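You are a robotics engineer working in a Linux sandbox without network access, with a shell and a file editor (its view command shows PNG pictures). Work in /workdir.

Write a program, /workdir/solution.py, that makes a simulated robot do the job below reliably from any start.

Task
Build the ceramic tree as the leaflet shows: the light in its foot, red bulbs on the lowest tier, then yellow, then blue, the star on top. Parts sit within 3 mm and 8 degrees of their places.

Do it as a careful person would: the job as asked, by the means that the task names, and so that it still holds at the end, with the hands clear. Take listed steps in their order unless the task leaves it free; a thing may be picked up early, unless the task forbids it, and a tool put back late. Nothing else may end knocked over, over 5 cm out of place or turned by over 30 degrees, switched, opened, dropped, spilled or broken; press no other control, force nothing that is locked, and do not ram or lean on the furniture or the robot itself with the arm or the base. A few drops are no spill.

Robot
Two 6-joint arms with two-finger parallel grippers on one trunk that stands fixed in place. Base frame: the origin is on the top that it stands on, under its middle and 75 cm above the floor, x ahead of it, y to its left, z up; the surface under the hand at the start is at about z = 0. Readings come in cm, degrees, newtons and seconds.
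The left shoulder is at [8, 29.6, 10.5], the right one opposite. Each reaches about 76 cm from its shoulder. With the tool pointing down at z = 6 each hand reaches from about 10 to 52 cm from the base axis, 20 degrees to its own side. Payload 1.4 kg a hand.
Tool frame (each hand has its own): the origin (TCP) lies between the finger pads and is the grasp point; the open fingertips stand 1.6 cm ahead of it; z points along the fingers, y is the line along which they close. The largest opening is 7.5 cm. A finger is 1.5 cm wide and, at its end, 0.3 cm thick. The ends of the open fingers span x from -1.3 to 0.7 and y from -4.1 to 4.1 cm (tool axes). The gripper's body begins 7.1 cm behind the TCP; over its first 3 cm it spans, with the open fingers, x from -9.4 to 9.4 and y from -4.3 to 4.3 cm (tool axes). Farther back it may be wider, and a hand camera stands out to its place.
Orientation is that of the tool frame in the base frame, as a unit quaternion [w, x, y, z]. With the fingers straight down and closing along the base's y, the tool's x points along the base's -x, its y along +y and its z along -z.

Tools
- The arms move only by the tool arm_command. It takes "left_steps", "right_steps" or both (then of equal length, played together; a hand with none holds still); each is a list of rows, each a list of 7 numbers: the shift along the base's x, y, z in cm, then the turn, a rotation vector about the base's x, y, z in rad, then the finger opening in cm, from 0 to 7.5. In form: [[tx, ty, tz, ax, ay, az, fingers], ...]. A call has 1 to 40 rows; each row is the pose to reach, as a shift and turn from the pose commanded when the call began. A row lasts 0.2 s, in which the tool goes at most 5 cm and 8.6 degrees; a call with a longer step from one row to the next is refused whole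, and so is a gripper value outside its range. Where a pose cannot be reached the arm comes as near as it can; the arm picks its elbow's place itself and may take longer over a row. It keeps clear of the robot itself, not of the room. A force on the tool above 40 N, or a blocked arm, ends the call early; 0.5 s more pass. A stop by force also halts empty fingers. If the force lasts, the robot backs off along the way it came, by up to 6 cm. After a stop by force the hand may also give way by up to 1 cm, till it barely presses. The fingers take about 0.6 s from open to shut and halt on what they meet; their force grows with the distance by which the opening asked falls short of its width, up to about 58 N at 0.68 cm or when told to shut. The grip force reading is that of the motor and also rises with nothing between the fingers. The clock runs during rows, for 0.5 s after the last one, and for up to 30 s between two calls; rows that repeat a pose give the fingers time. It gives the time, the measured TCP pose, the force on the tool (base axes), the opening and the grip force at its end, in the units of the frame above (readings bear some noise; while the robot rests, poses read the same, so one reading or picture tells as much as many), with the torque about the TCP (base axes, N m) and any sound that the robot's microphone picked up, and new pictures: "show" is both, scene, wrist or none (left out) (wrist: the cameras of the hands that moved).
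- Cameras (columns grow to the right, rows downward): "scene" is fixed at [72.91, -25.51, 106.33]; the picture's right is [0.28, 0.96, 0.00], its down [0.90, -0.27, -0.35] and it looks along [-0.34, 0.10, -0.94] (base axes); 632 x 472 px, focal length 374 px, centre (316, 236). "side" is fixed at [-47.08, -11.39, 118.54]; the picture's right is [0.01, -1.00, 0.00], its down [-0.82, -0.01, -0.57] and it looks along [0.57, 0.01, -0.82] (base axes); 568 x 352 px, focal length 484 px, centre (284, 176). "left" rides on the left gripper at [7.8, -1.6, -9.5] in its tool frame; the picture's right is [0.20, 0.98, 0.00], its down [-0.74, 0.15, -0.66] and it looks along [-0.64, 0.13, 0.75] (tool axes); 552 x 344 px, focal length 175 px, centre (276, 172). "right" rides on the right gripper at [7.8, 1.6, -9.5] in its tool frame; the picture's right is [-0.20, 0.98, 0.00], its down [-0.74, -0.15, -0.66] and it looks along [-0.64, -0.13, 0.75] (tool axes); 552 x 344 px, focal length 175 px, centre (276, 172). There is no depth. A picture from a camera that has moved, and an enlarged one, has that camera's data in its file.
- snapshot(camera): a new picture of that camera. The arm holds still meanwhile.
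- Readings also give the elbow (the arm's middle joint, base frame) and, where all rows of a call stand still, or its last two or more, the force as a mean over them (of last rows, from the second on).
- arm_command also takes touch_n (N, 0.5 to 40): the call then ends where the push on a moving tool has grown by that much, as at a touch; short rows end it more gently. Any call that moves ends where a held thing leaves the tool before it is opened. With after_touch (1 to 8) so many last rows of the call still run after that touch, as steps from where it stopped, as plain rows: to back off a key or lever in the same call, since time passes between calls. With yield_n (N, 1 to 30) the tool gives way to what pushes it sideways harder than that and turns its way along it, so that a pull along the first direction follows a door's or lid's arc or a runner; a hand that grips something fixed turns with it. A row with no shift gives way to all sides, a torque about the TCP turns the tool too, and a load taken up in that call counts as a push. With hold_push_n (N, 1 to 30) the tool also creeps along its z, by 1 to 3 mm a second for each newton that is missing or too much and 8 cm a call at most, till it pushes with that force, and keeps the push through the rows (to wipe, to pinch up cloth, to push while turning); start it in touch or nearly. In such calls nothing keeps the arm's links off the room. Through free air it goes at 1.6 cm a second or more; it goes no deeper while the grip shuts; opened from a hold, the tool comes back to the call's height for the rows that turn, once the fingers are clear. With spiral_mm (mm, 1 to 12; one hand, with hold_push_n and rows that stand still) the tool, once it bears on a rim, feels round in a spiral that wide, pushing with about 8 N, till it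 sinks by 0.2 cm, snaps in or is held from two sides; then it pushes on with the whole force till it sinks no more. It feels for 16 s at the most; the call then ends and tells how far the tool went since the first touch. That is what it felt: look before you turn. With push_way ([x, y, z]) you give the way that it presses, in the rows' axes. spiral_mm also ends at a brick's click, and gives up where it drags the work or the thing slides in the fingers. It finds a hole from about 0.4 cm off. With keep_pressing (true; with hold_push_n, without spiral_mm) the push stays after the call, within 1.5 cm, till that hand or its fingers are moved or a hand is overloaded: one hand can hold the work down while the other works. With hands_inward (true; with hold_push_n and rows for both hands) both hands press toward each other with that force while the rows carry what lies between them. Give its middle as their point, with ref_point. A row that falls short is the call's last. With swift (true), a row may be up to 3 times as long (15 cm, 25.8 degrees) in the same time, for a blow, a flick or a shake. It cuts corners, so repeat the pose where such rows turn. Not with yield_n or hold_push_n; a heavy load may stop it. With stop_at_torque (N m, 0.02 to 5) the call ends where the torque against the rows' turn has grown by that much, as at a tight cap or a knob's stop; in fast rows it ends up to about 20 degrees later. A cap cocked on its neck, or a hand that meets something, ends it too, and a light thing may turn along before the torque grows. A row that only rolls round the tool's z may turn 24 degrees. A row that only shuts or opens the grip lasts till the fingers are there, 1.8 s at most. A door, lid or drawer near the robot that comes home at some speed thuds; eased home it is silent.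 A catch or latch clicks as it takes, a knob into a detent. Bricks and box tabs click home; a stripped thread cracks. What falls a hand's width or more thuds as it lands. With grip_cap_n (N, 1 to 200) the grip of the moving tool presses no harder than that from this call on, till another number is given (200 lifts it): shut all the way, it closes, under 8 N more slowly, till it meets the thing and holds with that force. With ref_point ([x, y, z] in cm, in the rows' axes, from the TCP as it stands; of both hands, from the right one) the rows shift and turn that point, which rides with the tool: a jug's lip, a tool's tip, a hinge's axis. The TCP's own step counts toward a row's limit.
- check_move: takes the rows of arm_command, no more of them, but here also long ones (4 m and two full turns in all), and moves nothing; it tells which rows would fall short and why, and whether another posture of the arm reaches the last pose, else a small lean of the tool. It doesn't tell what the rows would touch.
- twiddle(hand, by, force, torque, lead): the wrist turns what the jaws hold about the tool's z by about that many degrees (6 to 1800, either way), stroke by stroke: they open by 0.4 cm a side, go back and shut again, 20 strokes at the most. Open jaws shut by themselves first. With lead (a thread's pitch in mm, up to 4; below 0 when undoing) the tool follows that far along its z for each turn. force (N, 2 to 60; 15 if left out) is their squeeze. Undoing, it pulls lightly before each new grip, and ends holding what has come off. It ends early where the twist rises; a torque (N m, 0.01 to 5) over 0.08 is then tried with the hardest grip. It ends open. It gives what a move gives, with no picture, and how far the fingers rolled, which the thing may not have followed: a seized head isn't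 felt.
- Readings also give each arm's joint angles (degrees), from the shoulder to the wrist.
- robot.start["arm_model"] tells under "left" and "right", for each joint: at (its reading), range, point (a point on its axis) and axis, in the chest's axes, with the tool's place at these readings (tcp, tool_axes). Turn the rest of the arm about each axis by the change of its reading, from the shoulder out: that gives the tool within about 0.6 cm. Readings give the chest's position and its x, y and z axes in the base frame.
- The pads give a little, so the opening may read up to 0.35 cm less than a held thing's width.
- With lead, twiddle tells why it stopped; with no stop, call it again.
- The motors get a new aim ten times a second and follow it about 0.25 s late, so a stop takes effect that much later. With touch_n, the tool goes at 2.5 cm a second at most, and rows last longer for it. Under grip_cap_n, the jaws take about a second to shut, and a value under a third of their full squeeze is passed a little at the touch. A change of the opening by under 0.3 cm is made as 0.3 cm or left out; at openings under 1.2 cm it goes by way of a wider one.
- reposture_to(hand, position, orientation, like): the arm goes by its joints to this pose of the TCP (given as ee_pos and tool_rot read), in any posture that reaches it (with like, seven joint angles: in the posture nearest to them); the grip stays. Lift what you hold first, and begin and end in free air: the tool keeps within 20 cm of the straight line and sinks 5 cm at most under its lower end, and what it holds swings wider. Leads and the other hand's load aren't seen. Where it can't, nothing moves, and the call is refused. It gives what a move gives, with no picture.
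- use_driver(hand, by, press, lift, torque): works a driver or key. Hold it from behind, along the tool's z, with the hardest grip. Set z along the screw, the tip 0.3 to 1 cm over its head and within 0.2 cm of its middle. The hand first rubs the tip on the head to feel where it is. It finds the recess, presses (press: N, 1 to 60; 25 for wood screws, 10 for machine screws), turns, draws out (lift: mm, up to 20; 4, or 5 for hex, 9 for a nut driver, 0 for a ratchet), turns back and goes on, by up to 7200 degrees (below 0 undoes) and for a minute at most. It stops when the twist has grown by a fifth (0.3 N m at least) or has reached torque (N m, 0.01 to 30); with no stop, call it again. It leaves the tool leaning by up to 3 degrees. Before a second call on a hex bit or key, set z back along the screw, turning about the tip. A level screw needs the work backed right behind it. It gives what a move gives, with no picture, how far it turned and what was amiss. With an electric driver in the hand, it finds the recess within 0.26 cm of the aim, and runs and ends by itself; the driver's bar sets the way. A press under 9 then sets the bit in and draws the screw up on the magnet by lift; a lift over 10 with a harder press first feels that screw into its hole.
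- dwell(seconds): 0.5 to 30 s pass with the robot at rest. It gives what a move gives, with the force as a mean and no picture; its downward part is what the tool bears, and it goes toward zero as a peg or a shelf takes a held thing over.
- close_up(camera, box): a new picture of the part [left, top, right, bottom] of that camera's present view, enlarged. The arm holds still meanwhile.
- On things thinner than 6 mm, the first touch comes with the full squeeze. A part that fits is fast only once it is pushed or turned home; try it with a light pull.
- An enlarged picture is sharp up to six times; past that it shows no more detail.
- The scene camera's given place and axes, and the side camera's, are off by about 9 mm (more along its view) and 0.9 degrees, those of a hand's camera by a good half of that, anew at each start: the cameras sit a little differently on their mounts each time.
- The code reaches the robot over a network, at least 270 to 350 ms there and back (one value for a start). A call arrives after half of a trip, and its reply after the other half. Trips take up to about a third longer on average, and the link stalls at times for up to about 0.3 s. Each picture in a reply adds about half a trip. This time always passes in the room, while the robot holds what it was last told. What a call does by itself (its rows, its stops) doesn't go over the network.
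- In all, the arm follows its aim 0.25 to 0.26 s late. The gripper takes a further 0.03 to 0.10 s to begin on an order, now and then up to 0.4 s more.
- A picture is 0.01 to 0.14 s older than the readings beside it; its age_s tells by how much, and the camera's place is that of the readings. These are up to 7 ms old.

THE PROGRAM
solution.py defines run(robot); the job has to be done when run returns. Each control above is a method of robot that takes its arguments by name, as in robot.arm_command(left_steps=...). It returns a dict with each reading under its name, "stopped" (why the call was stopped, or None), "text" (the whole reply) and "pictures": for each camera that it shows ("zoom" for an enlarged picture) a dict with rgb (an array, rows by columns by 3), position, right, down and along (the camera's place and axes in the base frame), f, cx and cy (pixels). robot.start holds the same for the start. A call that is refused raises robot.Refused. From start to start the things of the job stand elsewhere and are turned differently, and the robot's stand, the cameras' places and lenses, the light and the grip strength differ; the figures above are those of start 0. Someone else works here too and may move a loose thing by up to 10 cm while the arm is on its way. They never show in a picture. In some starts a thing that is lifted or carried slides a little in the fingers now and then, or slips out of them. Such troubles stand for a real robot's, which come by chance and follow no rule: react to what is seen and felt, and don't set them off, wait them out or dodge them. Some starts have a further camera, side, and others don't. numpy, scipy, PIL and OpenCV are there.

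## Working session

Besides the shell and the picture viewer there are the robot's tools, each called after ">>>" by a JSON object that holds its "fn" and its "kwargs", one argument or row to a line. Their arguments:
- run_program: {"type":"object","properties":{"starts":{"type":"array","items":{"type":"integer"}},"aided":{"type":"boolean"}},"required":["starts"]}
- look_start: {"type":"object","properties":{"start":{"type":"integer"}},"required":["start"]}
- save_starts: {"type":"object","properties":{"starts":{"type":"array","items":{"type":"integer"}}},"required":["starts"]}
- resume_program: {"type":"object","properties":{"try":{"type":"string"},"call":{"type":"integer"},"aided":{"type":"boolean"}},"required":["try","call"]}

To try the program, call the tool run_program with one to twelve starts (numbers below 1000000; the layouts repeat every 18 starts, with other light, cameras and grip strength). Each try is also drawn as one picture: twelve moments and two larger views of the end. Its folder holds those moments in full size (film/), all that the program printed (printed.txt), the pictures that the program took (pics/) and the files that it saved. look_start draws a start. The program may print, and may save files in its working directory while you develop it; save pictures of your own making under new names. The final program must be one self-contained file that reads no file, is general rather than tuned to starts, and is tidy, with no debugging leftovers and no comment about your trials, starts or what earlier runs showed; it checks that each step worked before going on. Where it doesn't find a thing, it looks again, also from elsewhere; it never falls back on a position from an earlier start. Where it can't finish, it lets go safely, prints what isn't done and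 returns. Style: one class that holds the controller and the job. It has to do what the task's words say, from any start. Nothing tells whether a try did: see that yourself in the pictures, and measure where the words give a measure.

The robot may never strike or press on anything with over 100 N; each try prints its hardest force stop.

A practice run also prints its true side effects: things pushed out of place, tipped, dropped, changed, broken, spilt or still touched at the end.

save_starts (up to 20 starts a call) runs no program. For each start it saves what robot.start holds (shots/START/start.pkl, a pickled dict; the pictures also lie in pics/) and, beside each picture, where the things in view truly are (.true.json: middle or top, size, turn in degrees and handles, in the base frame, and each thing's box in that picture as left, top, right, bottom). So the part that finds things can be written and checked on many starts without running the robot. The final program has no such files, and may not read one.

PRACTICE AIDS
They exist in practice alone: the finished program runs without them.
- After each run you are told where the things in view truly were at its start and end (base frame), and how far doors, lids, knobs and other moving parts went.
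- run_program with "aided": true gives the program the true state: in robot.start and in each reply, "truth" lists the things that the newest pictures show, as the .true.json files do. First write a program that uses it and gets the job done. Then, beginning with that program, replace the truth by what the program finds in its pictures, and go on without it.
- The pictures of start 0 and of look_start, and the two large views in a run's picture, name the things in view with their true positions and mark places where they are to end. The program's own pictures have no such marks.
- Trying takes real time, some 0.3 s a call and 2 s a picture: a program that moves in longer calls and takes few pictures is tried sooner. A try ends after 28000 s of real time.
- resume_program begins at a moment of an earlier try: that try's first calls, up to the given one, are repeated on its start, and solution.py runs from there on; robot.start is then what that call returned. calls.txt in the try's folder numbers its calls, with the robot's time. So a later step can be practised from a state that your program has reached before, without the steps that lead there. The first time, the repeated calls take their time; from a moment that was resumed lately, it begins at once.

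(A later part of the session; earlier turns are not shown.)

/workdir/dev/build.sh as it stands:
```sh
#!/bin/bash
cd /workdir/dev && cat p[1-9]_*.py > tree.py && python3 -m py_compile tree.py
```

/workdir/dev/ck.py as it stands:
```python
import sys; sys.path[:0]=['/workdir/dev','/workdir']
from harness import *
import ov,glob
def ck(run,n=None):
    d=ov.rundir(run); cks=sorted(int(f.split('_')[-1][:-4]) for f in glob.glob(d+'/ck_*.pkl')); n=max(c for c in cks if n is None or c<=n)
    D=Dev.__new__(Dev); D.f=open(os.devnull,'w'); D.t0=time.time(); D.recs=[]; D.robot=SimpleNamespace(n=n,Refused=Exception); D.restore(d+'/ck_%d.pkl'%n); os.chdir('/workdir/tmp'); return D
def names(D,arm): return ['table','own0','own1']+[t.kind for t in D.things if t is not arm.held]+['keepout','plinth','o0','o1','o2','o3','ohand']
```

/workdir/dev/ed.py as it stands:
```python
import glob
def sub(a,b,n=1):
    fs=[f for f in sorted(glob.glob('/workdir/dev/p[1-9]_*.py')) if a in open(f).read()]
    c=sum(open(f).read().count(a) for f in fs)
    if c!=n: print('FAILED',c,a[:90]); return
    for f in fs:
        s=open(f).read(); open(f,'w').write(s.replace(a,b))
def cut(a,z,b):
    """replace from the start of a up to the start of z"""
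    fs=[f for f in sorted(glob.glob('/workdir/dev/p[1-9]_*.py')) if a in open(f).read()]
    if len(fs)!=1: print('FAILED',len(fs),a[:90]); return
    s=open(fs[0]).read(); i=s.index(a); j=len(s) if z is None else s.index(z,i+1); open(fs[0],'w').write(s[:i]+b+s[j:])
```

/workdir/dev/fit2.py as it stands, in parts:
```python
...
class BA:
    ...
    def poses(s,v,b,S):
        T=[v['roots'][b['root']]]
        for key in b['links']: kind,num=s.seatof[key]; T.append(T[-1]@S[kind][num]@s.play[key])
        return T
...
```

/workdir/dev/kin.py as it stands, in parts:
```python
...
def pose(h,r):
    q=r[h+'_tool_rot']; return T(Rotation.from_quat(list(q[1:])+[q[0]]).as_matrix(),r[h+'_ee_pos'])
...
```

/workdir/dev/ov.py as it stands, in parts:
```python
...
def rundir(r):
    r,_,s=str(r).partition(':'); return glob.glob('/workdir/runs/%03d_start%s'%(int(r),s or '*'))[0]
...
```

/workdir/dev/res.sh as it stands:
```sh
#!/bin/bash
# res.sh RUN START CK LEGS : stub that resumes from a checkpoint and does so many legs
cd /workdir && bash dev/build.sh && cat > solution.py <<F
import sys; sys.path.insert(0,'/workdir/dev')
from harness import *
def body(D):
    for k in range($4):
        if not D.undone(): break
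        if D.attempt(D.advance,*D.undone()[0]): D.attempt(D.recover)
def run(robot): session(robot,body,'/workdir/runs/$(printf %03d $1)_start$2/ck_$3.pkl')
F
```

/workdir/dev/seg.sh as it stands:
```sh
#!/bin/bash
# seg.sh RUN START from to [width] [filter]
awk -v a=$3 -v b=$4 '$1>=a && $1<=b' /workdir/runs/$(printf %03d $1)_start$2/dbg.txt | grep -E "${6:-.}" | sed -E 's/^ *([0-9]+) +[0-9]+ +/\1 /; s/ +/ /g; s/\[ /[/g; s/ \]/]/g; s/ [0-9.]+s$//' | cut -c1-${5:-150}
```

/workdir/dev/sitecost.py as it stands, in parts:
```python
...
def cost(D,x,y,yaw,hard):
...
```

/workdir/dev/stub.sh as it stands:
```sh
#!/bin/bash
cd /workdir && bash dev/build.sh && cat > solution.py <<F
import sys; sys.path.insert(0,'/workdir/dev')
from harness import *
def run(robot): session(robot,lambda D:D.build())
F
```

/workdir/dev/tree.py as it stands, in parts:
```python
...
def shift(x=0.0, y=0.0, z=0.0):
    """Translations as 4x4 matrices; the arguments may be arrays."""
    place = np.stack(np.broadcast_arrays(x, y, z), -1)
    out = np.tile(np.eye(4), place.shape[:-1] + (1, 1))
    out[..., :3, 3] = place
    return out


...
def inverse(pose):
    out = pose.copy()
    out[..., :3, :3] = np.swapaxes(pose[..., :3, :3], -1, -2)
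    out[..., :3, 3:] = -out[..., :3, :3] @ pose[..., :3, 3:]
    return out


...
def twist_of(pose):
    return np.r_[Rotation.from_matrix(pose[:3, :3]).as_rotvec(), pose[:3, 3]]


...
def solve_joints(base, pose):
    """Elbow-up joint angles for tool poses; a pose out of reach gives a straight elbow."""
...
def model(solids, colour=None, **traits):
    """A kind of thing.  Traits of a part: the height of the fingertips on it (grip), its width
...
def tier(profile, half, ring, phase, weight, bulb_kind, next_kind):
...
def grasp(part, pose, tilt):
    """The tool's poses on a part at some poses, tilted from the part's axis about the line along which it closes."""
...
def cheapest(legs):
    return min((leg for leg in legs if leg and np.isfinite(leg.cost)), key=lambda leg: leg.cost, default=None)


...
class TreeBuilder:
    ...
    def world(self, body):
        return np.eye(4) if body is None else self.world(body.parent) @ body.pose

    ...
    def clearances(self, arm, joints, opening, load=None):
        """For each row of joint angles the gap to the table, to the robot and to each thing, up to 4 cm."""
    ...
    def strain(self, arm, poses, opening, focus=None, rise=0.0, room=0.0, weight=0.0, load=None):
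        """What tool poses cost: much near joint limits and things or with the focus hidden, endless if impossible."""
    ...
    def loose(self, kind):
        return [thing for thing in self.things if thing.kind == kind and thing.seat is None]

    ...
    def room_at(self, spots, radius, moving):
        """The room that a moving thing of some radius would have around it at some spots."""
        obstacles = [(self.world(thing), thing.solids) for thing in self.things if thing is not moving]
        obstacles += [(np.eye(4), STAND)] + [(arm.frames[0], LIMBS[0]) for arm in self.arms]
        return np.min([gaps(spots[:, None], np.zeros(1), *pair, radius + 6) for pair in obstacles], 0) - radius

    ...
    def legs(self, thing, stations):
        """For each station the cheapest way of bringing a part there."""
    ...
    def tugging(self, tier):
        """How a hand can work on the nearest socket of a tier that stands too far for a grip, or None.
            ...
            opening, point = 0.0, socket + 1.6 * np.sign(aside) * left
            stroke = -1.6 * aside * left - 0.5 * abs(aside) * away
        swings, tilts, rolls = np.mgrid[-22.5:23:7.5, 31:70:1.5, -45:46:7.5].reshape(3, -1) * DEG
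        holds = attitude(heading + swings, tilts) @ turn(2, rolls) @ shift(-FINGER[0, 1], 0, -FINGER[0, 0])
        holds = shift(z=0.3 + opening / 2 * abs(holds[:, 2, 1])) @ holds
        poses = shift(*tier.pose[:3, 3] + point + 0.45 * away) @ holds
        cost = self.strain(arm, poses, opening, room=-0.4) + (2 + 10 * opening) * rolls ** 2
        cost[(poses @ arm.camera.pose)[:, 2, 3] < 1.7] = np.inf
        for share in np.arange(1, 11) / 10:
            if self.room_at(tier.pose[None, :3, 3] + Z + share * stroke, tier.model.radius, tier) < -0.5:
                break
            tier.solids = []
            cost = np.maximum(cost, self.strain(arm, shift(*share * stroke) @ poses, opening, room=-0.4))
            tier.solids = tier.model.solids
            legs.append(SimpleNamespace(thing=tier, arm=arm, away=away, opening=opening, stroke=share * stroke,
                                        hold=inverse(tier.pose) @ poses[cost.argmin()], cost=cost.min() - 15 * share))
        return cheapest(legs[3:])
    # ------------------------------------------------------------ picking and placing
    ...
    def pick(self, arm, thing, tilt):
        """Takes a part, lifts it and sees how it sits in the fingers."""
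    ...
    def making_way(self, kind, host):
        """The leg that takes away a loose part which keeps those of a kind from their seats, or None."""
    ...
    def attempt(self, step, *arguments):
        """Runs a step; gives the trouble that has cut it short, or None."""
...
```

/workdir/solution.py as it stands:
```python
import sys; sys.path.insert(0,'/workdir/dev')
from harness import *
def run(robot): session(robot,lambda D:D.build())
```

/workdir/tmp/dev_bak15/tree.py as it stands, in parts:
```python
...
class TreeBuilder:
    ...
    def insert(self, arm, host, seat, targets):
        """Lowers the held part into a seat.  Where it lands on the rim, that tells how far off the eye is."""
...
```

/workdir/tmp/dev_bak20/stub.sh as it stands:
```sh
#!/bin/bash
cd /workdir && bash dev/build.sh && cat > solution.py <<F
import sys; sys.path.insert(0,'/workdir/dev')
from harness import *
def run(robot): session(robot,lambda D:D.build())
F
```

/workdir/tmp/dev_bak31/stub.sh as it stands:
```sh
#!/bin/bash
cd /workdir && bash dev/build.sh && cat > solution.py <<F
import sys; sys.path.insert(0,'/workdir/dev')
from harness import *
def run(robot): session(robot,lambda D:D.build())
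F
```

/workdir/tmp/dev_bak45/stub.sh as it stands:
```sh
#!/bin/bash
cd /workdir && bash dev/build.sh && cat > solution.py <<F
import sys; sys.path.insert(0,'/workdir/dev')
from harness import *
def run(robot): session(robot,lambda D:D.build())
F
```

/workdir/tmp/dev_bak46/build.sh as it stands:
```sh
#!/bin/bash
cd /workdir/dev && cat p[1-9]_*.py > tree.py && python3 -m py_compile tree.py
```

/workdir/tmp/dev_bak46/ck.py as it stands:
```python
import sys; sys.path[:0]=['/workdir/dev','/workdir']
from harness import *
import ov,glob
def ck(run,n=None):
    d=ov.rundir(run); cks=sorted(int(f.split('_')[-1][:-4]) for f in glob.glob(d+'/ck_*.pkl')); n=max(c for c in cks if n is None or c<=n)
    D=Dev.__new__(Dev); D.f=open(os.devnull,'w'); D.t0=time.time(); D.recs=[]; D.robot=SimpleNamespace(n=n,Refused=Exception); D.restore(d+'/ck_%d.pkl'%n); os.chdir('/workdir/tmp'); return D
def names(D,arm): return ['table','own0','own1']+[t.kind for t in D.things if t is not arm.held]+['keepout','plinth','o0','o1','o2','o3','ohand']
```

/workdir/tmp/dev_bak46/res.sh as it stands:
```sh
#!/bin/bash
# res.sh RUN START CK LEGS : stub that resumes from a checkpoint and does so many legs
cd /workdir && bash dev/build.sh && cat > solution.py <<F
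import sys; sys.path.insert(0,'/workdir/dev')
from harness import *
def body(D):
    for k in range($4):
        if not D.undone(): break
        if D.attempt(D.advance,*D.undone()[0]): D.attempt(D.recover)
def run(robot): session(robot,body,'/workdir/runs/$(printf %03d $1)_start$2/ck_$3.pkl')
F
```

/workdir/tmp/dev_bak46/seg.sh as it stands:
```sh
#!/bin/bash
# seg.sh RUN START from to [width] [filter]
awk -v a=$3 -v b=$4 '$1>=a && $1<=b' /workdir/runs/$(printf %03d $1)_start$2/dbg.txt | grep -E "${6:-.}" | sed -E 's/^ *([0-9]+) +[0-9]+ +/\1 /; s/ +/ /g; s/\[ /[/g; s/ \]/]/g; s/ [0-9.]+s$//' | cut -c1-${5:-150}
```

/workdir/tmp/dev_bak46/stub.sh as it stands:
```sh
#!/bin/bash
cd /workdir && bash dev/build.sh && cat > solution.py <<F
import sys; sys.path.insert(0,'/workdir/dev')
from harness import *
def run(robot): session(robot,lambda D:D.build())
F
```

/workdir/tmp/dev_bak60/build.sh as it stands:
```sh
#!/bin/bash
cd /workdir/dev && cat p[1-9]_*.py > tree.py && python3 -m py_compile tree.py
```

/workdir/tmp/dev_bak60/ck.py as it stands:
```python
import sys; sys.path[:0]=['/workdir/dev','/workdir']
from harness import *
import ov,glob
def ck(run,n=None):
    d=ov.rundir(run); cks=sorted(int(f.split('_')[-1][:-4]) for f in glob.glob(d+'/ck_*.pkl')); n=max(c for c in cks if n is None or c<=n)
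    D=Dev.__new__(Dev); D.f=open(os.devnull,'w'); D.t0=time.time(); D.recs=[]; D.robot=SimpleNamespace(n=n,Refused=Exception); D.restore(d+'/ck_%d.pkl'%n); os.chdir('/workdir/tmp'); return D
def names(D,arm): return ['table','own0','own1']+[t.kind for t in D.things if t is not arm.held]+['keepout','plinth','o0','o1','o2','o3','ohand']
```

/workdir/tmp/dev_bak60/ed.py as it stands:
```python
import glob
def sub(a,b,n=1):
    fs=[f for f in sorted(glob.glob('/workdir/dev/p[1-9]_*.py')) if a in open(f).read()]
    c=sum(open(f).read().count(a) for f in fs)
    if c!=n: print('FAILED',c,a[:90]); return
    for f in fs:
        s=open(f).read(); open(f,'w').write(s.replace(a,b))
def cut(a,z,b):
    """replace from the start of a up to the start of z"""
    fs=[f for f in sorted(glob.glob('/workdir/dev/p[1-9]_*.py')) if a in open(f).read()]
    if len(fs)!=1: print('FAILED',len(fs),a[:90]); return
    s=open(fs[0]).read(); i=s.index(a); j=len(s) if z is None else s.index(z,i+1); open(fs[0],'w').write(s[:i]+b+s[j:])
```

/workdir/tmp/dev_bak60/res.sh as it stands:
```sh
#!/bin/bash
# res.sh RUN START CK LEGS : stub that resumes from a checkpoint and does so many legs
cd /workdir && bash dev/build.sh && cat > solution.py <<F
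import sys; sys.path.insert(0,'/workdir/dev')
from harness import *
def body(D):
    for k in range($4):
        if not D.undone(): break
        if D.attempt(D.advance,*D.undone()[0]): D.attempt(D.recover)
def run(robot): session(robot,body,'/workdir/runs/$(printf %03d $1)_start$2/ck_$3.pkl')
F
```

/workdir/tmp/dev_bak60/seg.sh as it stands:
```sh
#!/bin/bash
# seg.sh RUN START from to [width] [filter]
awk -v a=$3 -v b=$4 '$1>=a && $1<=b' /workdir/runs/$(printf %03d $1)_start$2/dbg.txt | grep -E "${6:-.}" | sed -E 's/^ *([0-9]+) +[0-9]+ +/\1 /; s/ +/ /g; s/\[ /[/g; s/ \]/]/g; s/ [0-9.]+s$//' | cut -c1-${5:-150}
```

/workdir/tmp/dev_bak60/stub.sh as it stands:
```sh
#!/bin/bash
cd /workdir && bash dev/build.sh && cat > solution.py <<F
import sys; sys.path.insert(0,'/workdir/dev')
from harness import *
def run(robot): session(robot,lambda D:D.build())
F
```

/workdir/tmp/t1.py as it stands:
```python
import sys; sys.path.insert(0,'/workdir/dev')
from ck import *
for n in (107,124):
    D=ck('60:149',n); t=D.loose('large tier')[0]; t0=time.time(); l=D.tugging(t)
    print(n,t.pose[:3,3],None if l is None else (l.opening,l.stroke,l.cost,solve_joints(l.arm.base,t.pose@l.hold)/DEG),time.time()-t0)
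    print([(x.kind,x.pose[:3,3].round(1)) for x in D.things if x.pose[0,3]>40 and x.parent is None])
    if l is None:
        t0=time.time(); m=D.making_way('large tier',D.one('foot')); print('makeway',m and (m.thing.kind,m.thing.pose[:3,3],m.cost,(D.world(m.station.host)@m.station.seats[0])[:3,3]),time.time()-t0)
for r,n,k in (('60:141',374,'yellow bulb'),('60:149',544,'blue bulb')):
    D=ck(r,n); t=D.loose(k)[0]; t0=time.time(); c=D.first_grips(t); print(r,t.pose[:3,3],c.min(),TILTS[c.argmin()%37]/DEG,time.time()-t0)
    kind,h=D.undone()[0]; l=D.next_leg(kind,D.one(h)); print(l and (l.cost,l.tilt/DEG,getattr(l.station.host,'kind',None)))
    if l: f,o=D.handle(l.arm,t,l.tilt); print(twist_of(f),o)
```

```bash
cd /workdir/dev; python3 - <<'E'
from ed import *
cut("""        for share in np.arange(1, 11) / 10:""","""        return cheapest(legs[3:])""",'''        for share in np.arange(11) / 10:
            if self.room_at(tier.pose[None, :3, 3] + Z + share * stroke, tier.model.radius, tier) < -0.5:
                break
            moved, left_over = shift(*share * stroke) @ poses, np.isfinite(cost)
            tier.solids = []
            room = self.clearances(arm, solve_joints(arm.base, moved[left_over]), opening)[3:].min(0)
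            cost[left_over] = np.maximum(np.where(room > 1.0, cost[left_over], np.inf),
                                         self.strain(arm, moved[left_over], opening, room=-0.4))
            tier.solids = tier.model.solids
            legs.append(SimpleNamespace(thing=tier, arm=arm, away=away, opening=opening, stroke=share * stroke,
                                        hold=inverse(tier.pose) @ poses[cost.argmin()], cost=cost.min() - 15 * share))
''')
sub("cheapest(legs[3:])","cheapest(legs[4:])")
E
bash build.sh; cd ..; export OMP_NUM_THREADS=1; python3 tmp/t1.py | cut -c1-200; grep -h "PLAN tug" runs/060_*/dbg.txt runs/05[5-9]_*/dbg.txt | head -30; grep -l "PLAN tug" runs/060_*/dbg.txt runs/05[0-9]_*/dbg.txt
```

```text
107 [ 79.13 -15.33   0.  ] (0.0, array([-0.84, -8.18, -0.  ]), np.float64(-10.919681067122468), array([ 18.03,  67.89,  39.09,  21.84,  -6.74, -42.65])) 0.48109936714172363
[('leaflet', array([51.7, 23.7,  0. ])), ('large tier', array([ 79.1, -15.3,   0. ])), ('medium tier', array([80. , 11.5, -0. ])), ('yellow bulb', array([ 49.2, -14.2,  -0. ])), ('yellow bulb', array(
124 [ 79.94 -17.82  -0.  ] (2.4, array([-11.81,  -1.97,  -0.  ]), np.float64(-8.679924902482112), array([14.7 , 68.6 , 34.7 , 28.67, 21.47, 33.01])) 1.0519099235534668
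[('leaflet', array([51.7, 23.7,  0. ])), ('medium tier', array([79.9, 11.5,  0. ])), ('yellow bulb', array([ 49.2, -14.2,  -0. ])), ('yellow bulb', array([46.5, -3.1, -0. ])), ('yellow bulb', array([5
60:141 [ 54.95 -29.34   0.58] 13.857225921126748 -82.5 0.047026634216308594
(np.float64(22.366778221661615), np.float64(-75.0), 'medium tier')
[-0.   -0.55  3.09  0.    0.73  0.13] 3.6726646259971645
60:149 [ 57.86 -15.37   0.6 ] 13.538507147204353 -52.5 0.03687715530395508
(np.float64(18.16043426875013), np.float64(-59.99999999999999), 'small tier')
[-0.   -0.55  3.09  0.    0.73  0.13] 3.6726646259971645
  59   114 PLAN tug large tier [ 69.12 -46.59   0.  ] 2.4 [-4.84  1.25 -0.  ] cost -10.3
 107   198 PLAN tug large tier [ 79.13 -15.33   0.  ] 0.0 [-0.84 -8.18 -0.  ] cost -11.4
 124   228 PLAN tug large tier [ 79.94 -17.82  -0.  ] 2.4 [-11.81  -1.97  -0.  ] cost -10.2
 281   580 PLAN tug medium tier [80.   11.35 -0.01] 0.0 [-2.93 -4.74 -0.  ] cost -10.2
 296   613 PLAN tug medium tier [80.12 10.18 -0.  ] 2.4 [-14.48   3.93  -0.  ] cost 1.1
 311   657 PLAN tug medium tier [76.48 11.15 -0.  ] 2.4 [-10.85   2.94  -0.  ] cost -8.4
runs/060_start143/dbg.txt
runs/060_start149/dbg.txt
runs/050_start113/dbg.txt
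```

```bash
cd /workdir; export OMP_NUM_THREADS=1; cat > tmp/t2.py <<'E'
import sys; sys.path.insert(0,'/workdir/dev')
from ck import *
D=ck('60:149',107); t=D.loose('large tier')[0]
for x,p in zip(D.loose('yellow bulb'),[(60,-19),(61,-10),(63,-15)]):
    x.pose[:2,3]=p
    t0=time.time(); l=D.tugging(t); print(p,l and (l.cost,l.stroke),time.time()-t0)
    if l is None:
        t0=time.time(); m=D.making_way('large tier',D.one('foot')); print('makeway',m and (m.thing.kind,m.thing.pose[:3,3],m.cost,(D.world(m.station.host)@m.station.seats[0])[:3,3]),time.time()-t0)
E
python3 tmp/t2.py; ls runs/060_start149/ck_* | tr '\n' ' ' | sed 's/runs.060_start149.//g'; ls runs/060_start141/ck_* | tr '\n' ' '| sed 's/runs.060_start141.//g'; bash dev/res.sh 60 149 107 5
```

```text
(60, -19) (np.float64(-10.636668980339017), array([-0.84, -8.18, -0.  ])) 0.47957468032836914
(61, -10) (np.float64(-10.592130460124702), array([-0.84, -8.18, -0.  ])) 0.38844919204711914
(63, -15) (np.float64(-7.087850550853789), array([-0.67, -6.54, -0.  ])) 0.33333563804626465
ck_107.pkl ck_121.pkl ck_124.pkl ck_139.pkl ck_142.pkl ck_164.pkl ck_192.pkl ck_211.pkl ck_232.pkl ck_257.pkl ck_281.pkl ck_293.pkl ck_296.pkl ck_308.pkl ck_311.pkl ck_324.pkl ck_327.pkl ck_358.pkl ck_384.pkl ck_403.pkl ck_424.pkl ck_44.pkl ck_450.pkl ck_474.pkl ck_494.pkl ck_513.pkl ck_539.pkl ck_542.pkl ck_544.pkl ck_546.pkl ck_548.pkl ck_68.pkl ck_86.pkl ck_105.pkl ck_126.pkl ck_147.pkl ck_168.pkl ck_195.pkl ck_217.pkl ck_241.pkl ck_248.pkl ck_266.pkl ck_288.pkl ck_297.pkl ck_320.pkl ck_353.pkl ck_37.pkl ck_370.pkl ck_372.pkl ck_374.pkl ck_376.pkl ck_378.pkl ck_59.pkl ck_86.pkl 
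```

>>> {"fn": "resume_program", "kwargs": {
  "try": "060_start149",
  "call": 107
}}

```text
start 149: the program ran to its end; ended at 276 s after 55 calls; force stops 0; side effects: none; picture: runs/061_start149/film.png
truly, at the start (base frame, cm): tree foot middle [58.1, 7.3, 2.8], turned 82.0 degrees; battery light middle [42.7, -18.7, 1.3], turned 138.0 degrees; large tree tier middle [79.3, -15.6, 3.0], turned 14.0 degrees; red peg bulb middle [32.8, -13.8, 1.9], turned -128.0 degrees; red peg bulb middle [21.4, -7.9, 1.9], turned -111.0 degrees; red peg bulb middle [30.2, -9.0, 1.9], turned 7.0 degrees; red peg bulb middle [42.6, 9.6, 1.9], turned 137.0 degrees; medium tree tier middle [80.2, 11.1, 2.8], turned 131.0 degrees; yellow peg bulb middle [32.6, 11.5, 1.9], turned -29.0 degrees; yellow peg bulb middle [49.5, -14.4, 1.9], turned 44.0 degrees; yellow peg bulb middle [53.0, -3.2, 1.9], turned 25.0 degrees; yellow peg bulb middle [47.0, -3.3, 1.9], turned -171.0 degrees; small tree tier middle [24.9, 22.0, 2.6], turned -92.0 degrees; blue peg bulb middle [56.7, 17.7, 1.9], turned -151.0 degrees; blue peg bulb middle [58.1, -15.0, 1.9], turned -67.0 degrees; blue peg bulb middle [14.1, 4.4, 1.9], turned -134.0 degrees
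truly, at the end (base frame, cm): tree foot middle [32.4, -24.1, 2.8], turned 1.0 degrees; battery light middle [32.4, -24.0, 5.7], turned 139.0 degrees; large tree tier middle [70.1, -19.9, 3.0], turned 42.0 degrees; red peg bulb middle [32.8, -13.8, 1.9], turned -128.0 degrees; red peg bulb middle [21.4, -7.9, 1.9], turned -111.0 degrees; red peg bulb middle [30.2, -9.0, 1.9], turned 7.0 degrees; red peg bulb middle [42.6, 9.6, 1.9], turned 137.0 degrees; medium tree tier middle [80.2, 11.1, 2.8], turned 131.0 degrees; yellow peg bulb middle [32.6, 11.5, 1.9], turned -29.0 degrees; yellow peg bulb middle [49.5, -14.4, 1.9], turned 44.0 degrees; yellow peg bulb middle [53.0, -3.2, 1.9], turned 25.0 degrees; yellow peg bulb middle [47.0, -3.3, 1.9], turned -171.0 degrees; small tree tier middle [24.9, 22.0, 2.6], turned -92.0 degrees; blue peg bulb middle [56.7, 17.7, 1.9], turned -151.0 degrees; blue peg bulb middle [58.1, -15.0, 1.9], turned -67.0 degrees; blue peg bulb middle [14.1, 4.4, 1.9], turned -134.0 degrees
```

```bash
cd /workdir; bash dev/seg.sh 61 149 107 170 150 "PLAN|MISHAP|slide|SEARCH|tug|grip" | head -40; bash dev/res.sh 60 149 544 2
```

```text
107 PLAN tug large tier [79.13 -15.33 0.] 0.0 [-0.84 -8.18 -0.] cost -10.9
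112 slide [1.38 0.16 -3.12] miss [-0.2 0.05 -0.23] F [-3. -0. 0.] w 0.0
114 slide [0.29 -0.24 0.28] miss [-0.1 -0.09 -0.46] F [0. 0. 1.] w 0.0
116 slide [0.14 0.06 0.52] miss [0.27 0.02 0.44] F [-2. 0. -0.] w 0.0
118 slide [-0.26 -0.06 -0.42] miss [-0.13 -0.06 -0.51] F [-2. -0. -0.] w 0.0
120 slide [0.14 0.05 0.52] miss [0.21 -0.15 0.27] F [-2. -1. -0.] w 0.0
122 tug [1.96 0.55 -0.78] miss [-0.05 -0.16 0.1] F [-3. -1. -0.] w 0.0
123 grip -> 0.0 25.7
124 slide [-0.84 -8.18 -0.] miss [-0.02 1.45 -0.17] F [3. 2. 2.] w 0.0
126 slide [0. -0. 6.] miss [-0.22 -0.09 -1.29] F [-1. 0. -1.] w 0.0
127 SEARCH large tier
130 PLAN tug large tier [79.83 -16.66 -0.] 0.0 [-0.74 -6.07 -0.] cost -11.2
135 slide [2.23 0.58 -1.84] miss [0.35 0.02 0.6] F [0. -0. -0.] w 0.0
137 slide [-0.26 -0.27 -0.56] miss [-0.16 -0.05 -0.5] F [-2. 1. 2.] w 0.0
139 slide [0.22 -0.03 0.6] miss [-0.06 0.08 -0.22] F [1. 1. -0.] w 0.0
141 tug [2.25 0.31 -0.18] miss [0.11 0.15 0.59] F [-4. -2. 0.] w 0.0
142 grip -> 0.0 25.4
143 slide [-0.75 -6.08 -0.] miss [-0.23 0.84 -0.58] F [2. 2. 0.] w 0.0
145 slide [0. -0. 6.] miss [-0.01 0. -0.72] F [-1. -1. -1.] w 0.0
146 SEARCH large tier
149 PLAN tug large tier [80.57 -18.08 -0.] 2.4 [-12.39 -2. -0.] cost -7.0
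154 slide [1.67 0.35 -2.29] miss [0.03 0.1 0.24] F [-3. -0. -0.] w 2.41
156 tug [2.07 0.28 -1.98] miss [0.17 0.07 1.04] F [-2. -0. 1.] w 2.41
157 grip -> 1.82 27.2
159 slide [-12.33 -2.02 0.48] miss [0.71 0.04 0.41] F [4. 0. 0.] w 1.44
161 slide [0. 0. 6.] miss [-0.07 0. -0.8] F [1. -1. -1.] w 2.44
```

>>> {"fn": "resume_program", "kwargs": {
  "try": "060_start149",
  "call": 544
}}

```text
start 149: the program ran to its end; ended at 1017 s after 27 calls; force stops 0; side effects: tree yellow on the floor; tree blue is still touched; picture: runs/062_start149/film.png
truly, at the start (base frame, cm): tree foot middle [58.1, 7.3, 2.8], turned 82.0 degrees; battery light middle [42.7, -18.7, 1.3], turned 138.0 degrees; large tree tier middle [79.3, -15.6, 3.0], turned 14.0 degrees; red peg bulb middle [32.8, -13.8, 1.9], turned -128.0 degrees; red peg bulb middle [21.4, -7.9, 1.9], turned -111.0 degrees; red peg bulb middle [30.2, -9.0, 1.9], turned 7.0 degrees; red peg bulb middle [42.6, 9.6, 1.9], turned 137.0 degrees; medium tree tier middle [80.2, 11.1, 2.8], turned 131.0 degrees; yellow peg bulb middle [32.6, 11.5, 1.9], turned -29.0 degrees; yellow peg bulb middle [49.5, -14.4, 1.9], turned 44.0 degrees; yellow peg bulb middle [53.0, -3.2, 1.9], turned 25.0 degrees; yellow peg bulb middle [47.0, -3.3, 1.9], turned -171.0 degrees; small tree tier middle [24.9, 22.0, 2.6], turned -92.0 degrees; blue peg bulb middle [56.7, 17.7, 1.9], turned -151.0 degrees; blue peg bulb middle [58.1, -15.0, 1.9], turned -67.0 degrees; blue peg bulb middle [14.1, 4.4, 1.9], turned -134.0 degrees
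truly, at the end (base frame, cm): tree foot middle [32.4, -24.1, 2.8], turned 1.0 degrees; battery light middle [32.4, -24.0, 5.7], turned 139.0 degrees; large tree tier middle [32.4, -24.1, 7.0], turned 0.0 degrees; red peg bulb middle [27.4, -29.2, 6.6], turned -156.0 degrees; red peg bulb middle [37.5, -29.1, 6.6], turned -170.0 degrees; red peg bulb middle [37.5, -19.0, 6.6], turned 24.0 degrees; red peg bulb middle [27.4, -19.1, 6.6], turned 153.0 degrees; medium tree tier middle [82.2, 9.2, 2.8], turned 154.0 degrees; yellow peg bulb middle [29.7, -4.6, 0.6], turned 9.0 degrees; yellow peg bulb middle [45.8, -27.6, 0.6], turned -73.0 degrees; small tree tier middle [16.1, -29.6, 2.4], turned 25.0 degrees; blue peg bulb middle [59.7, 16.8, 0.6], turned -106.0 degrees; blue peg bulb middle [35.8, -27.3, 19.9], turned 77.0 degrees; blue peg bulb middle [24.7, -25.7, 0.6], turned -170.0 degrees; blue peg bulb middle [63.0, -30.0, 0.6], turned 145.0 degrees; tree tip middle [40.2, 14.9, 2.6], turned 0.0 degrees
```

```bash
cd /workdir; cat dev/exp.sh; ls runs/060_start135/ck_* | tr '\n' ' ' | sed 's/runs.060_start135.//g'; cat > tmp/t3.py <<'E'
import sys; sys.path.insert(0,'/workdir/dev')
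from ck import *
for r in ('60:135','60:136','60:139'):
    import glob
    n=min(int(f.split('_')[-1][:-4]) for f in glob.glob(ov.rundir(r)+'/ck_*.pkl')); D=ck(r,n)
    print(r,n,[(t.kind,t.pose[:3,3].round(1),t.pose[:3,2].round(2)) for t in D.things if t.kind.endswith('bulb') and t.pose[2,2]<0.5])
E
python3 tmp/t3.py
```

```text
#!/bin/bash
# exp.sh RUN START CK : stub that resumes from a checkpoint and runs body() of tmp/body.py
cd /workdir && bash dev/build.sh && { echo "import sys; sys.path[:0]=['/workdir/dev','/workdir/tmp']"; echo "from harness import *"; cat tmp/body.py; echo "def run(robot): session(robot,body,'/workdir/runs/$(printf %03d $1)_start$2/ck_$3.pkl')"; } > solution.py
ck_111.pkl ck_132.pkl ck_157.pkl ck_177.pkl ck_200.pkl ck_223.pkl ck_244.pkl ck_263.pkl ck_287.pkl ck_311.pkl ck_330.pkl ck_35.pkl ck_351.pkl ck_368.pkl ck_385.pkl ck_410.pkl ck_440.pkl ck_467.pkl ck_63.pkl ck_88.pkl 60:135 35 [('blue bulb', array([14.6, -3.6,  0.6]), array([-0.65,  0.76, -0.01]))]
60:136 41 [('yellow bulb', array([44.9, 28.7,  0.5]), array([ 0.69, -0.72, -0.01]))]
60:139 41 [('blue bulb', array([35.6, 26.5,  0.7]), array([-0.02,  1.  , -0.04]))]
```

```bash
cd /workdir; cat > tmp/body.py <<'E'
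def body(D):
    for sk in (20,-40,40,-20):
        tree.SKEWS=np.array([sk,sk])*DEG
        try:
            t=next(t for t in D.things if t.kind.endswith('bulb') and t.pose[2,2]<0.5 and t.parent is None)
            stops=[s for s in D.stops(t) if s.host is None]
            for s in stops: s.onward=0.0
            l=cheapest(D.legs(t,stops)); D.log('PLAN skew',sk,t.pose[:3,3],l.arm.name,l.tilt/DEG,l.cost)
            before=None
            o=D.take_over
            D.pick(l.arm,t,l.tilt); D.log('REL held',twist_of(t.pose), twist_of(inverse(grasp(t.model,shift(z=50),l.tilt))@shift(z=50)))
            D.put(l.arm,l.station)
        except Exception as e:
            D.log('MISHAP',repr(e)); D.attempt(D.recover)
E
bash dev/exp.sh 60 139 41
```

```text
(no output)
```

>>> {"fn": "resume_program", "kwargs": {
  "try": "060_start139",
  "call": 41
}}

```text
start 139: the program ran to its end; ended at 204 s after 69 calls; force stops 0; side effects: none; picture: runs/063_start139/film.png
truly, at the start (base frame, cm): tree foot middle [31.5, -3.0, 2.8], turned -90.0 degrees; battery light middle [41.9, -2.4, 1.3], turned -151.0 degrees; large tree tier middle [32.9, -35.8, 3.0], turned -80.0 degrees; red peg bulb middle [11.6, 20.0, 1.9], turned -134.0 degrees; red peg bulb middle [44.5, 17.3, 1.9], turned 68.0 degrees; red peg bulb middle [19.1, -4.2, 1.9], turned -114.0 degrees; red peg bulb middle [47.1, 24.7, 1.9], turned -115.0 degrees; medium tree tier middle [33.7, -19.4, 2.8], turned -86.0 degrees; yellow peg bulb middle [45.7, 29.8, 1.9], turned -154.0 degrees; yellow peg bulb middle [47.7, -3.3, 1.9], turned 120.0 degrees; yellow peg bulb middle [50.0, -12.9, 1.9], turned -86.0 degrees; yellow peg bulb middle [46.6, 21.2, 1.9], turned 145.0 degrees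; small tree tier middle [25.1, 44.7, 2.6], turned 64.0 degrees; blue peg bulb middle [25.3, 32.0, 1.9], turned 152.0 degrees; blue peg bulb middle [44.2, 13.3, 1.9], turned 47.0 degrees; blue peg bulb middle [35.3, 28.0, 0.6], turned 0.0 degrees
truly, at the end (base frame, cm): tree foot middle [31.5, -3.0, 2.8], turned -90.0 degrees; battery light middle [41.9, -2.4, 1.3], turned -151.0 degrees; large tree tier middle [32.9, -35.8, 3.0], turned -80.0 degrees; red peg bulb middle [11.6, 20.0, 1.9], turned -134.0 degrees; red peg bulb middle [44.5, 17.3, 1.9], turned 68.0 degrees; red peg bulb middle [19.1, -4.2, 1.9], turned -114.0 degrees; red peg bulb middle [47.1, 24.7, 1.9], turned -115.0 degrees; medium tree tier middle [33.7, -19.4, 2.8], turned -86.0 degrees; yellow peg bulb middle [45.7, 29.8, 1.9], turned -154.0 degrees; yellow peg bulb middle [47.7, -3.3, 1.9], turned 120.0 degrees; yellow peg bulb middle [50.0, -12.9, 1.9], turned -86.0 degrees; yellow peg bulb middle [46.6, 21.2, 1.9], turned 145.0 degrees; small tree tier middle [25.1, 44.7, 2.6], turned 64.0 degrees; blue peg bulb middle [25.3, 32.0, 1.9], turned 152.0 degrees; blue peg bulb middle [44.2, 13.3, 1.9], turned 47.0 degrees; blue peg bulb middle [44.2, -24.0, 0.6], turned -75.0 degrees
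```

```bash
cd /workdir; grep -E "PLAN|REL|MISHAP|grip|pic" runs/063_start139/dbg.txt | cut -c1-150 | grep -A2 -E "PLAN|MISHAP|grip" | head -50
```

```text
  41     1 PLAN skew 20 [35.61 26.53  0.75] left 105.0 15.422927875323502
  44    11   pic left f174 blue:1.00/0 small:0.77/1 star:0.98/2 yellow:1.00/1 yellow:1.00/0 red:1.00/0 blue:1.00/0 0.2s
  46    14   pic left f699 blue:1.00/1 star:0.98/1 0.1s
--
  53    29   grip -> 0.34 22.2
  54    31 MISHAP RuntimeError('the fingers have missed the blue bulb')
  55    35 PLAN skew -40 [35.59 26.44  0.52] left 75.0 33.99030647298761
  57    40   pic left f174 !blue:0.00/0 blue:0.94/14 tip:0.95/3 star:0.88/2 yellow:1.00/1 red:1.00/0 board:0.99/4 0.2s
  59    43   pic left f174 blue:1.00/0 tip:0.93/0 star:0.63/1 yellow:1.00/0 red:1.00/0 red:1.00/0 blue:1.00/0 board:0.95/1 0.2s
--
  64    54   grip -> 1.07 26.0
  66    58   pic left f699 blue:1.00/2 star:0.90/3 0.1s
  66    58 REL held [-0.04 -1.84  0.1   2.21  0.13  1.73] [-0.   -1.83 -0.    2.37  0.    1.39]
--
  73    72 PLAN skew 40 [40.45 34.26  0.61] left -82.5 25.78452032968577
  76    80   pic left f174 blue:1.00/0 foot:0.85/1 star:1.00/0 light:0.74/0 yellow:0.92/0 red:0.87/0 blue:1.00/0 board:0.96/0 0.2s
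  78    83   pic left f699 blue:1.00/0 0.1s
--
  83    91   grip -> 0.86 19.4
  85    95   pic left f699 !blue:0.41/5 blue:1.00/2 yellow:1.00/0 yellow:1.00/1 red:1.00/0 0.2s
  85    95 REL held [ 0.02  1.69 -0.01 -3.35  0.02  1.15] [ 0.    1.7   0.   -3.16  0.    1.24]
--
  92   113 PLAN skew -20 [20.83  2.4   0.63] right 105.0 15.086603230809636
  96   129   pic right f174 blue:1.00/1 !small:0.54/1 tip:0.90/1 star:0.85/1 red:1.00/0 board:0.99/2 0.2s
  98   133   pic right f699 blue:1.00/1 0.1s
--
 101   140   grip -> 1.09 17.7
 103   146   pic right f699 blue:1.00/12 tip:0.67/1 0.1s
 103   146 REL held [ 0.15 -1.31  0.12  2.65  0.37  0.38] [ 0.   -1.31  0.    2.44  0.    0.19]
```

```bash
cd /workdir; bash dev/seg.sh 63 139 41 56 150 | head -30; python3 dev/ov.py 63:139 3 500 48 50 52 63 66 103
```

```text
41 PLAN skew 20 [35.61 26.53 0.75] left 105.0 15.422927875323502
42 route right [26.3 -46.7 41.1] [-40. -25. 74. 65. -1. 0.] miss [0.02 0.15 0.17]
43 route left [35.8 28.9 7.6] [-1. 9. 106. 61. -11. -71.] miss [0.21 0.08 -0.04]
44 pic left f174 blue:1.00/0 small:0.77/1 star:0.98/2 yellow:1.00/1 yellow:1.00/0 red:1.00/0 blue:1.00/0
45 slide [-0.19 -0.32 -4.57] miss [0.05 0.08 -0.1] F [-1. 0. 1.] w 3.69
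46 pic left f699 blue:1.00/1 star:0.98/1
47 alight [-0.02 -0.12 -1.15] miss [-0.26 0.01 -0.03] F [0. -0. 4.] w 3.69
48 pic left f699 blue:0.92/1 star:0.97/3
49 alight [0.28 0.12 0.01] miss [0.1 -0.09 0.02] F [-0. -0. 3.] w 3.69
50 pic left f699 blue:0.94/0 star:1.00/1
51 alight [-0.11 0.16 0.01] miss [0.1 0.01 0.01] F [0. -1. 3.] w 3.69
52 pic left f699 blue:0.98/0 star:1.00/0
53 grip -> 0.34 22.2
54 release -> 3.64 [0.85 -0.18 0.1]
54 MISHAP RuntimeError('the fingers have missed the blue bulb')
55 slide [-0. 0. 4.] miss [-0.08 0.06 -0.14] F [-0. 0. -1.] w 3.64
55 PLAN skew -40 [35.59 26.44 0.52] left 75.0 33.99030647298761
56 route left [35.3 28.9 7.5] [11. -3. 124. 52. 12. -119.] miss [0.06 -0.05 -0.03]
```

View /workdir/tmp/m.png

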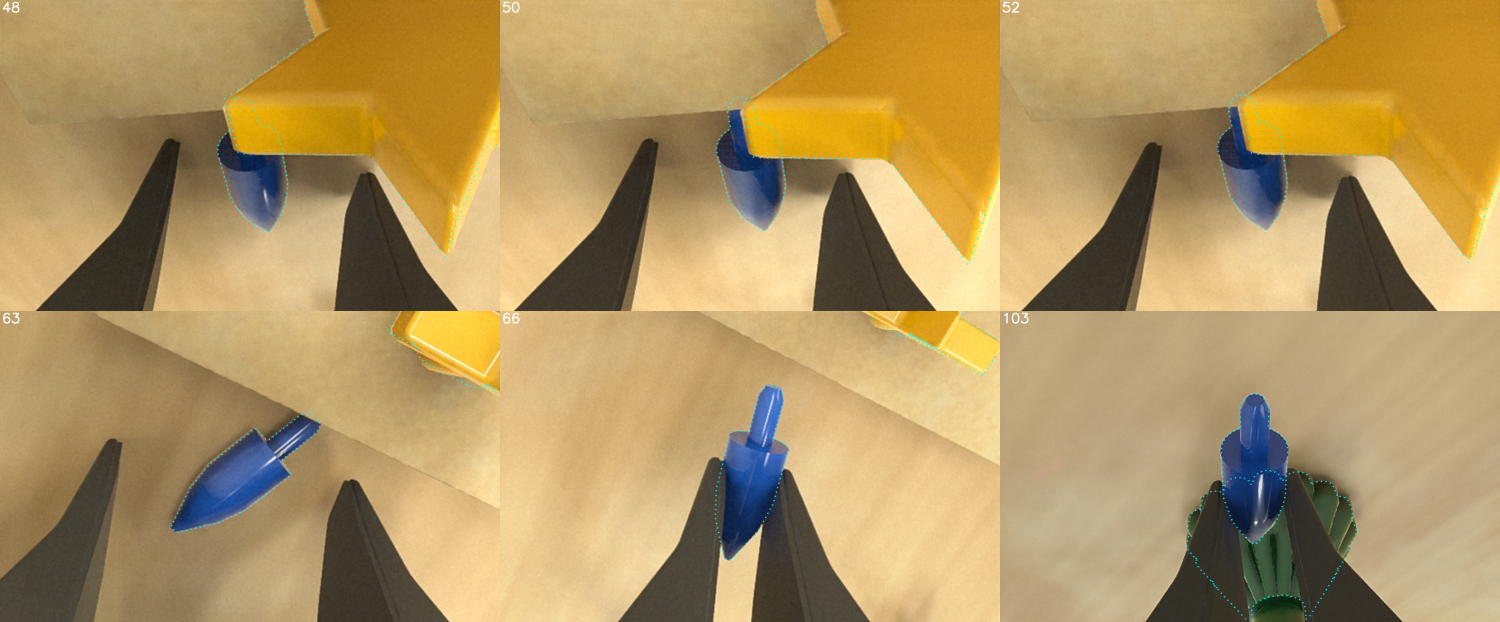

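```bash
cd /workdir; bash dev/stub.sh; rm -rf tmp/dev_bak64; cp -r dev tmp/dev_bak64; df -h /workdir | tail -1
```

```text
/dev/vda        252G   16G   66G  20% /
```

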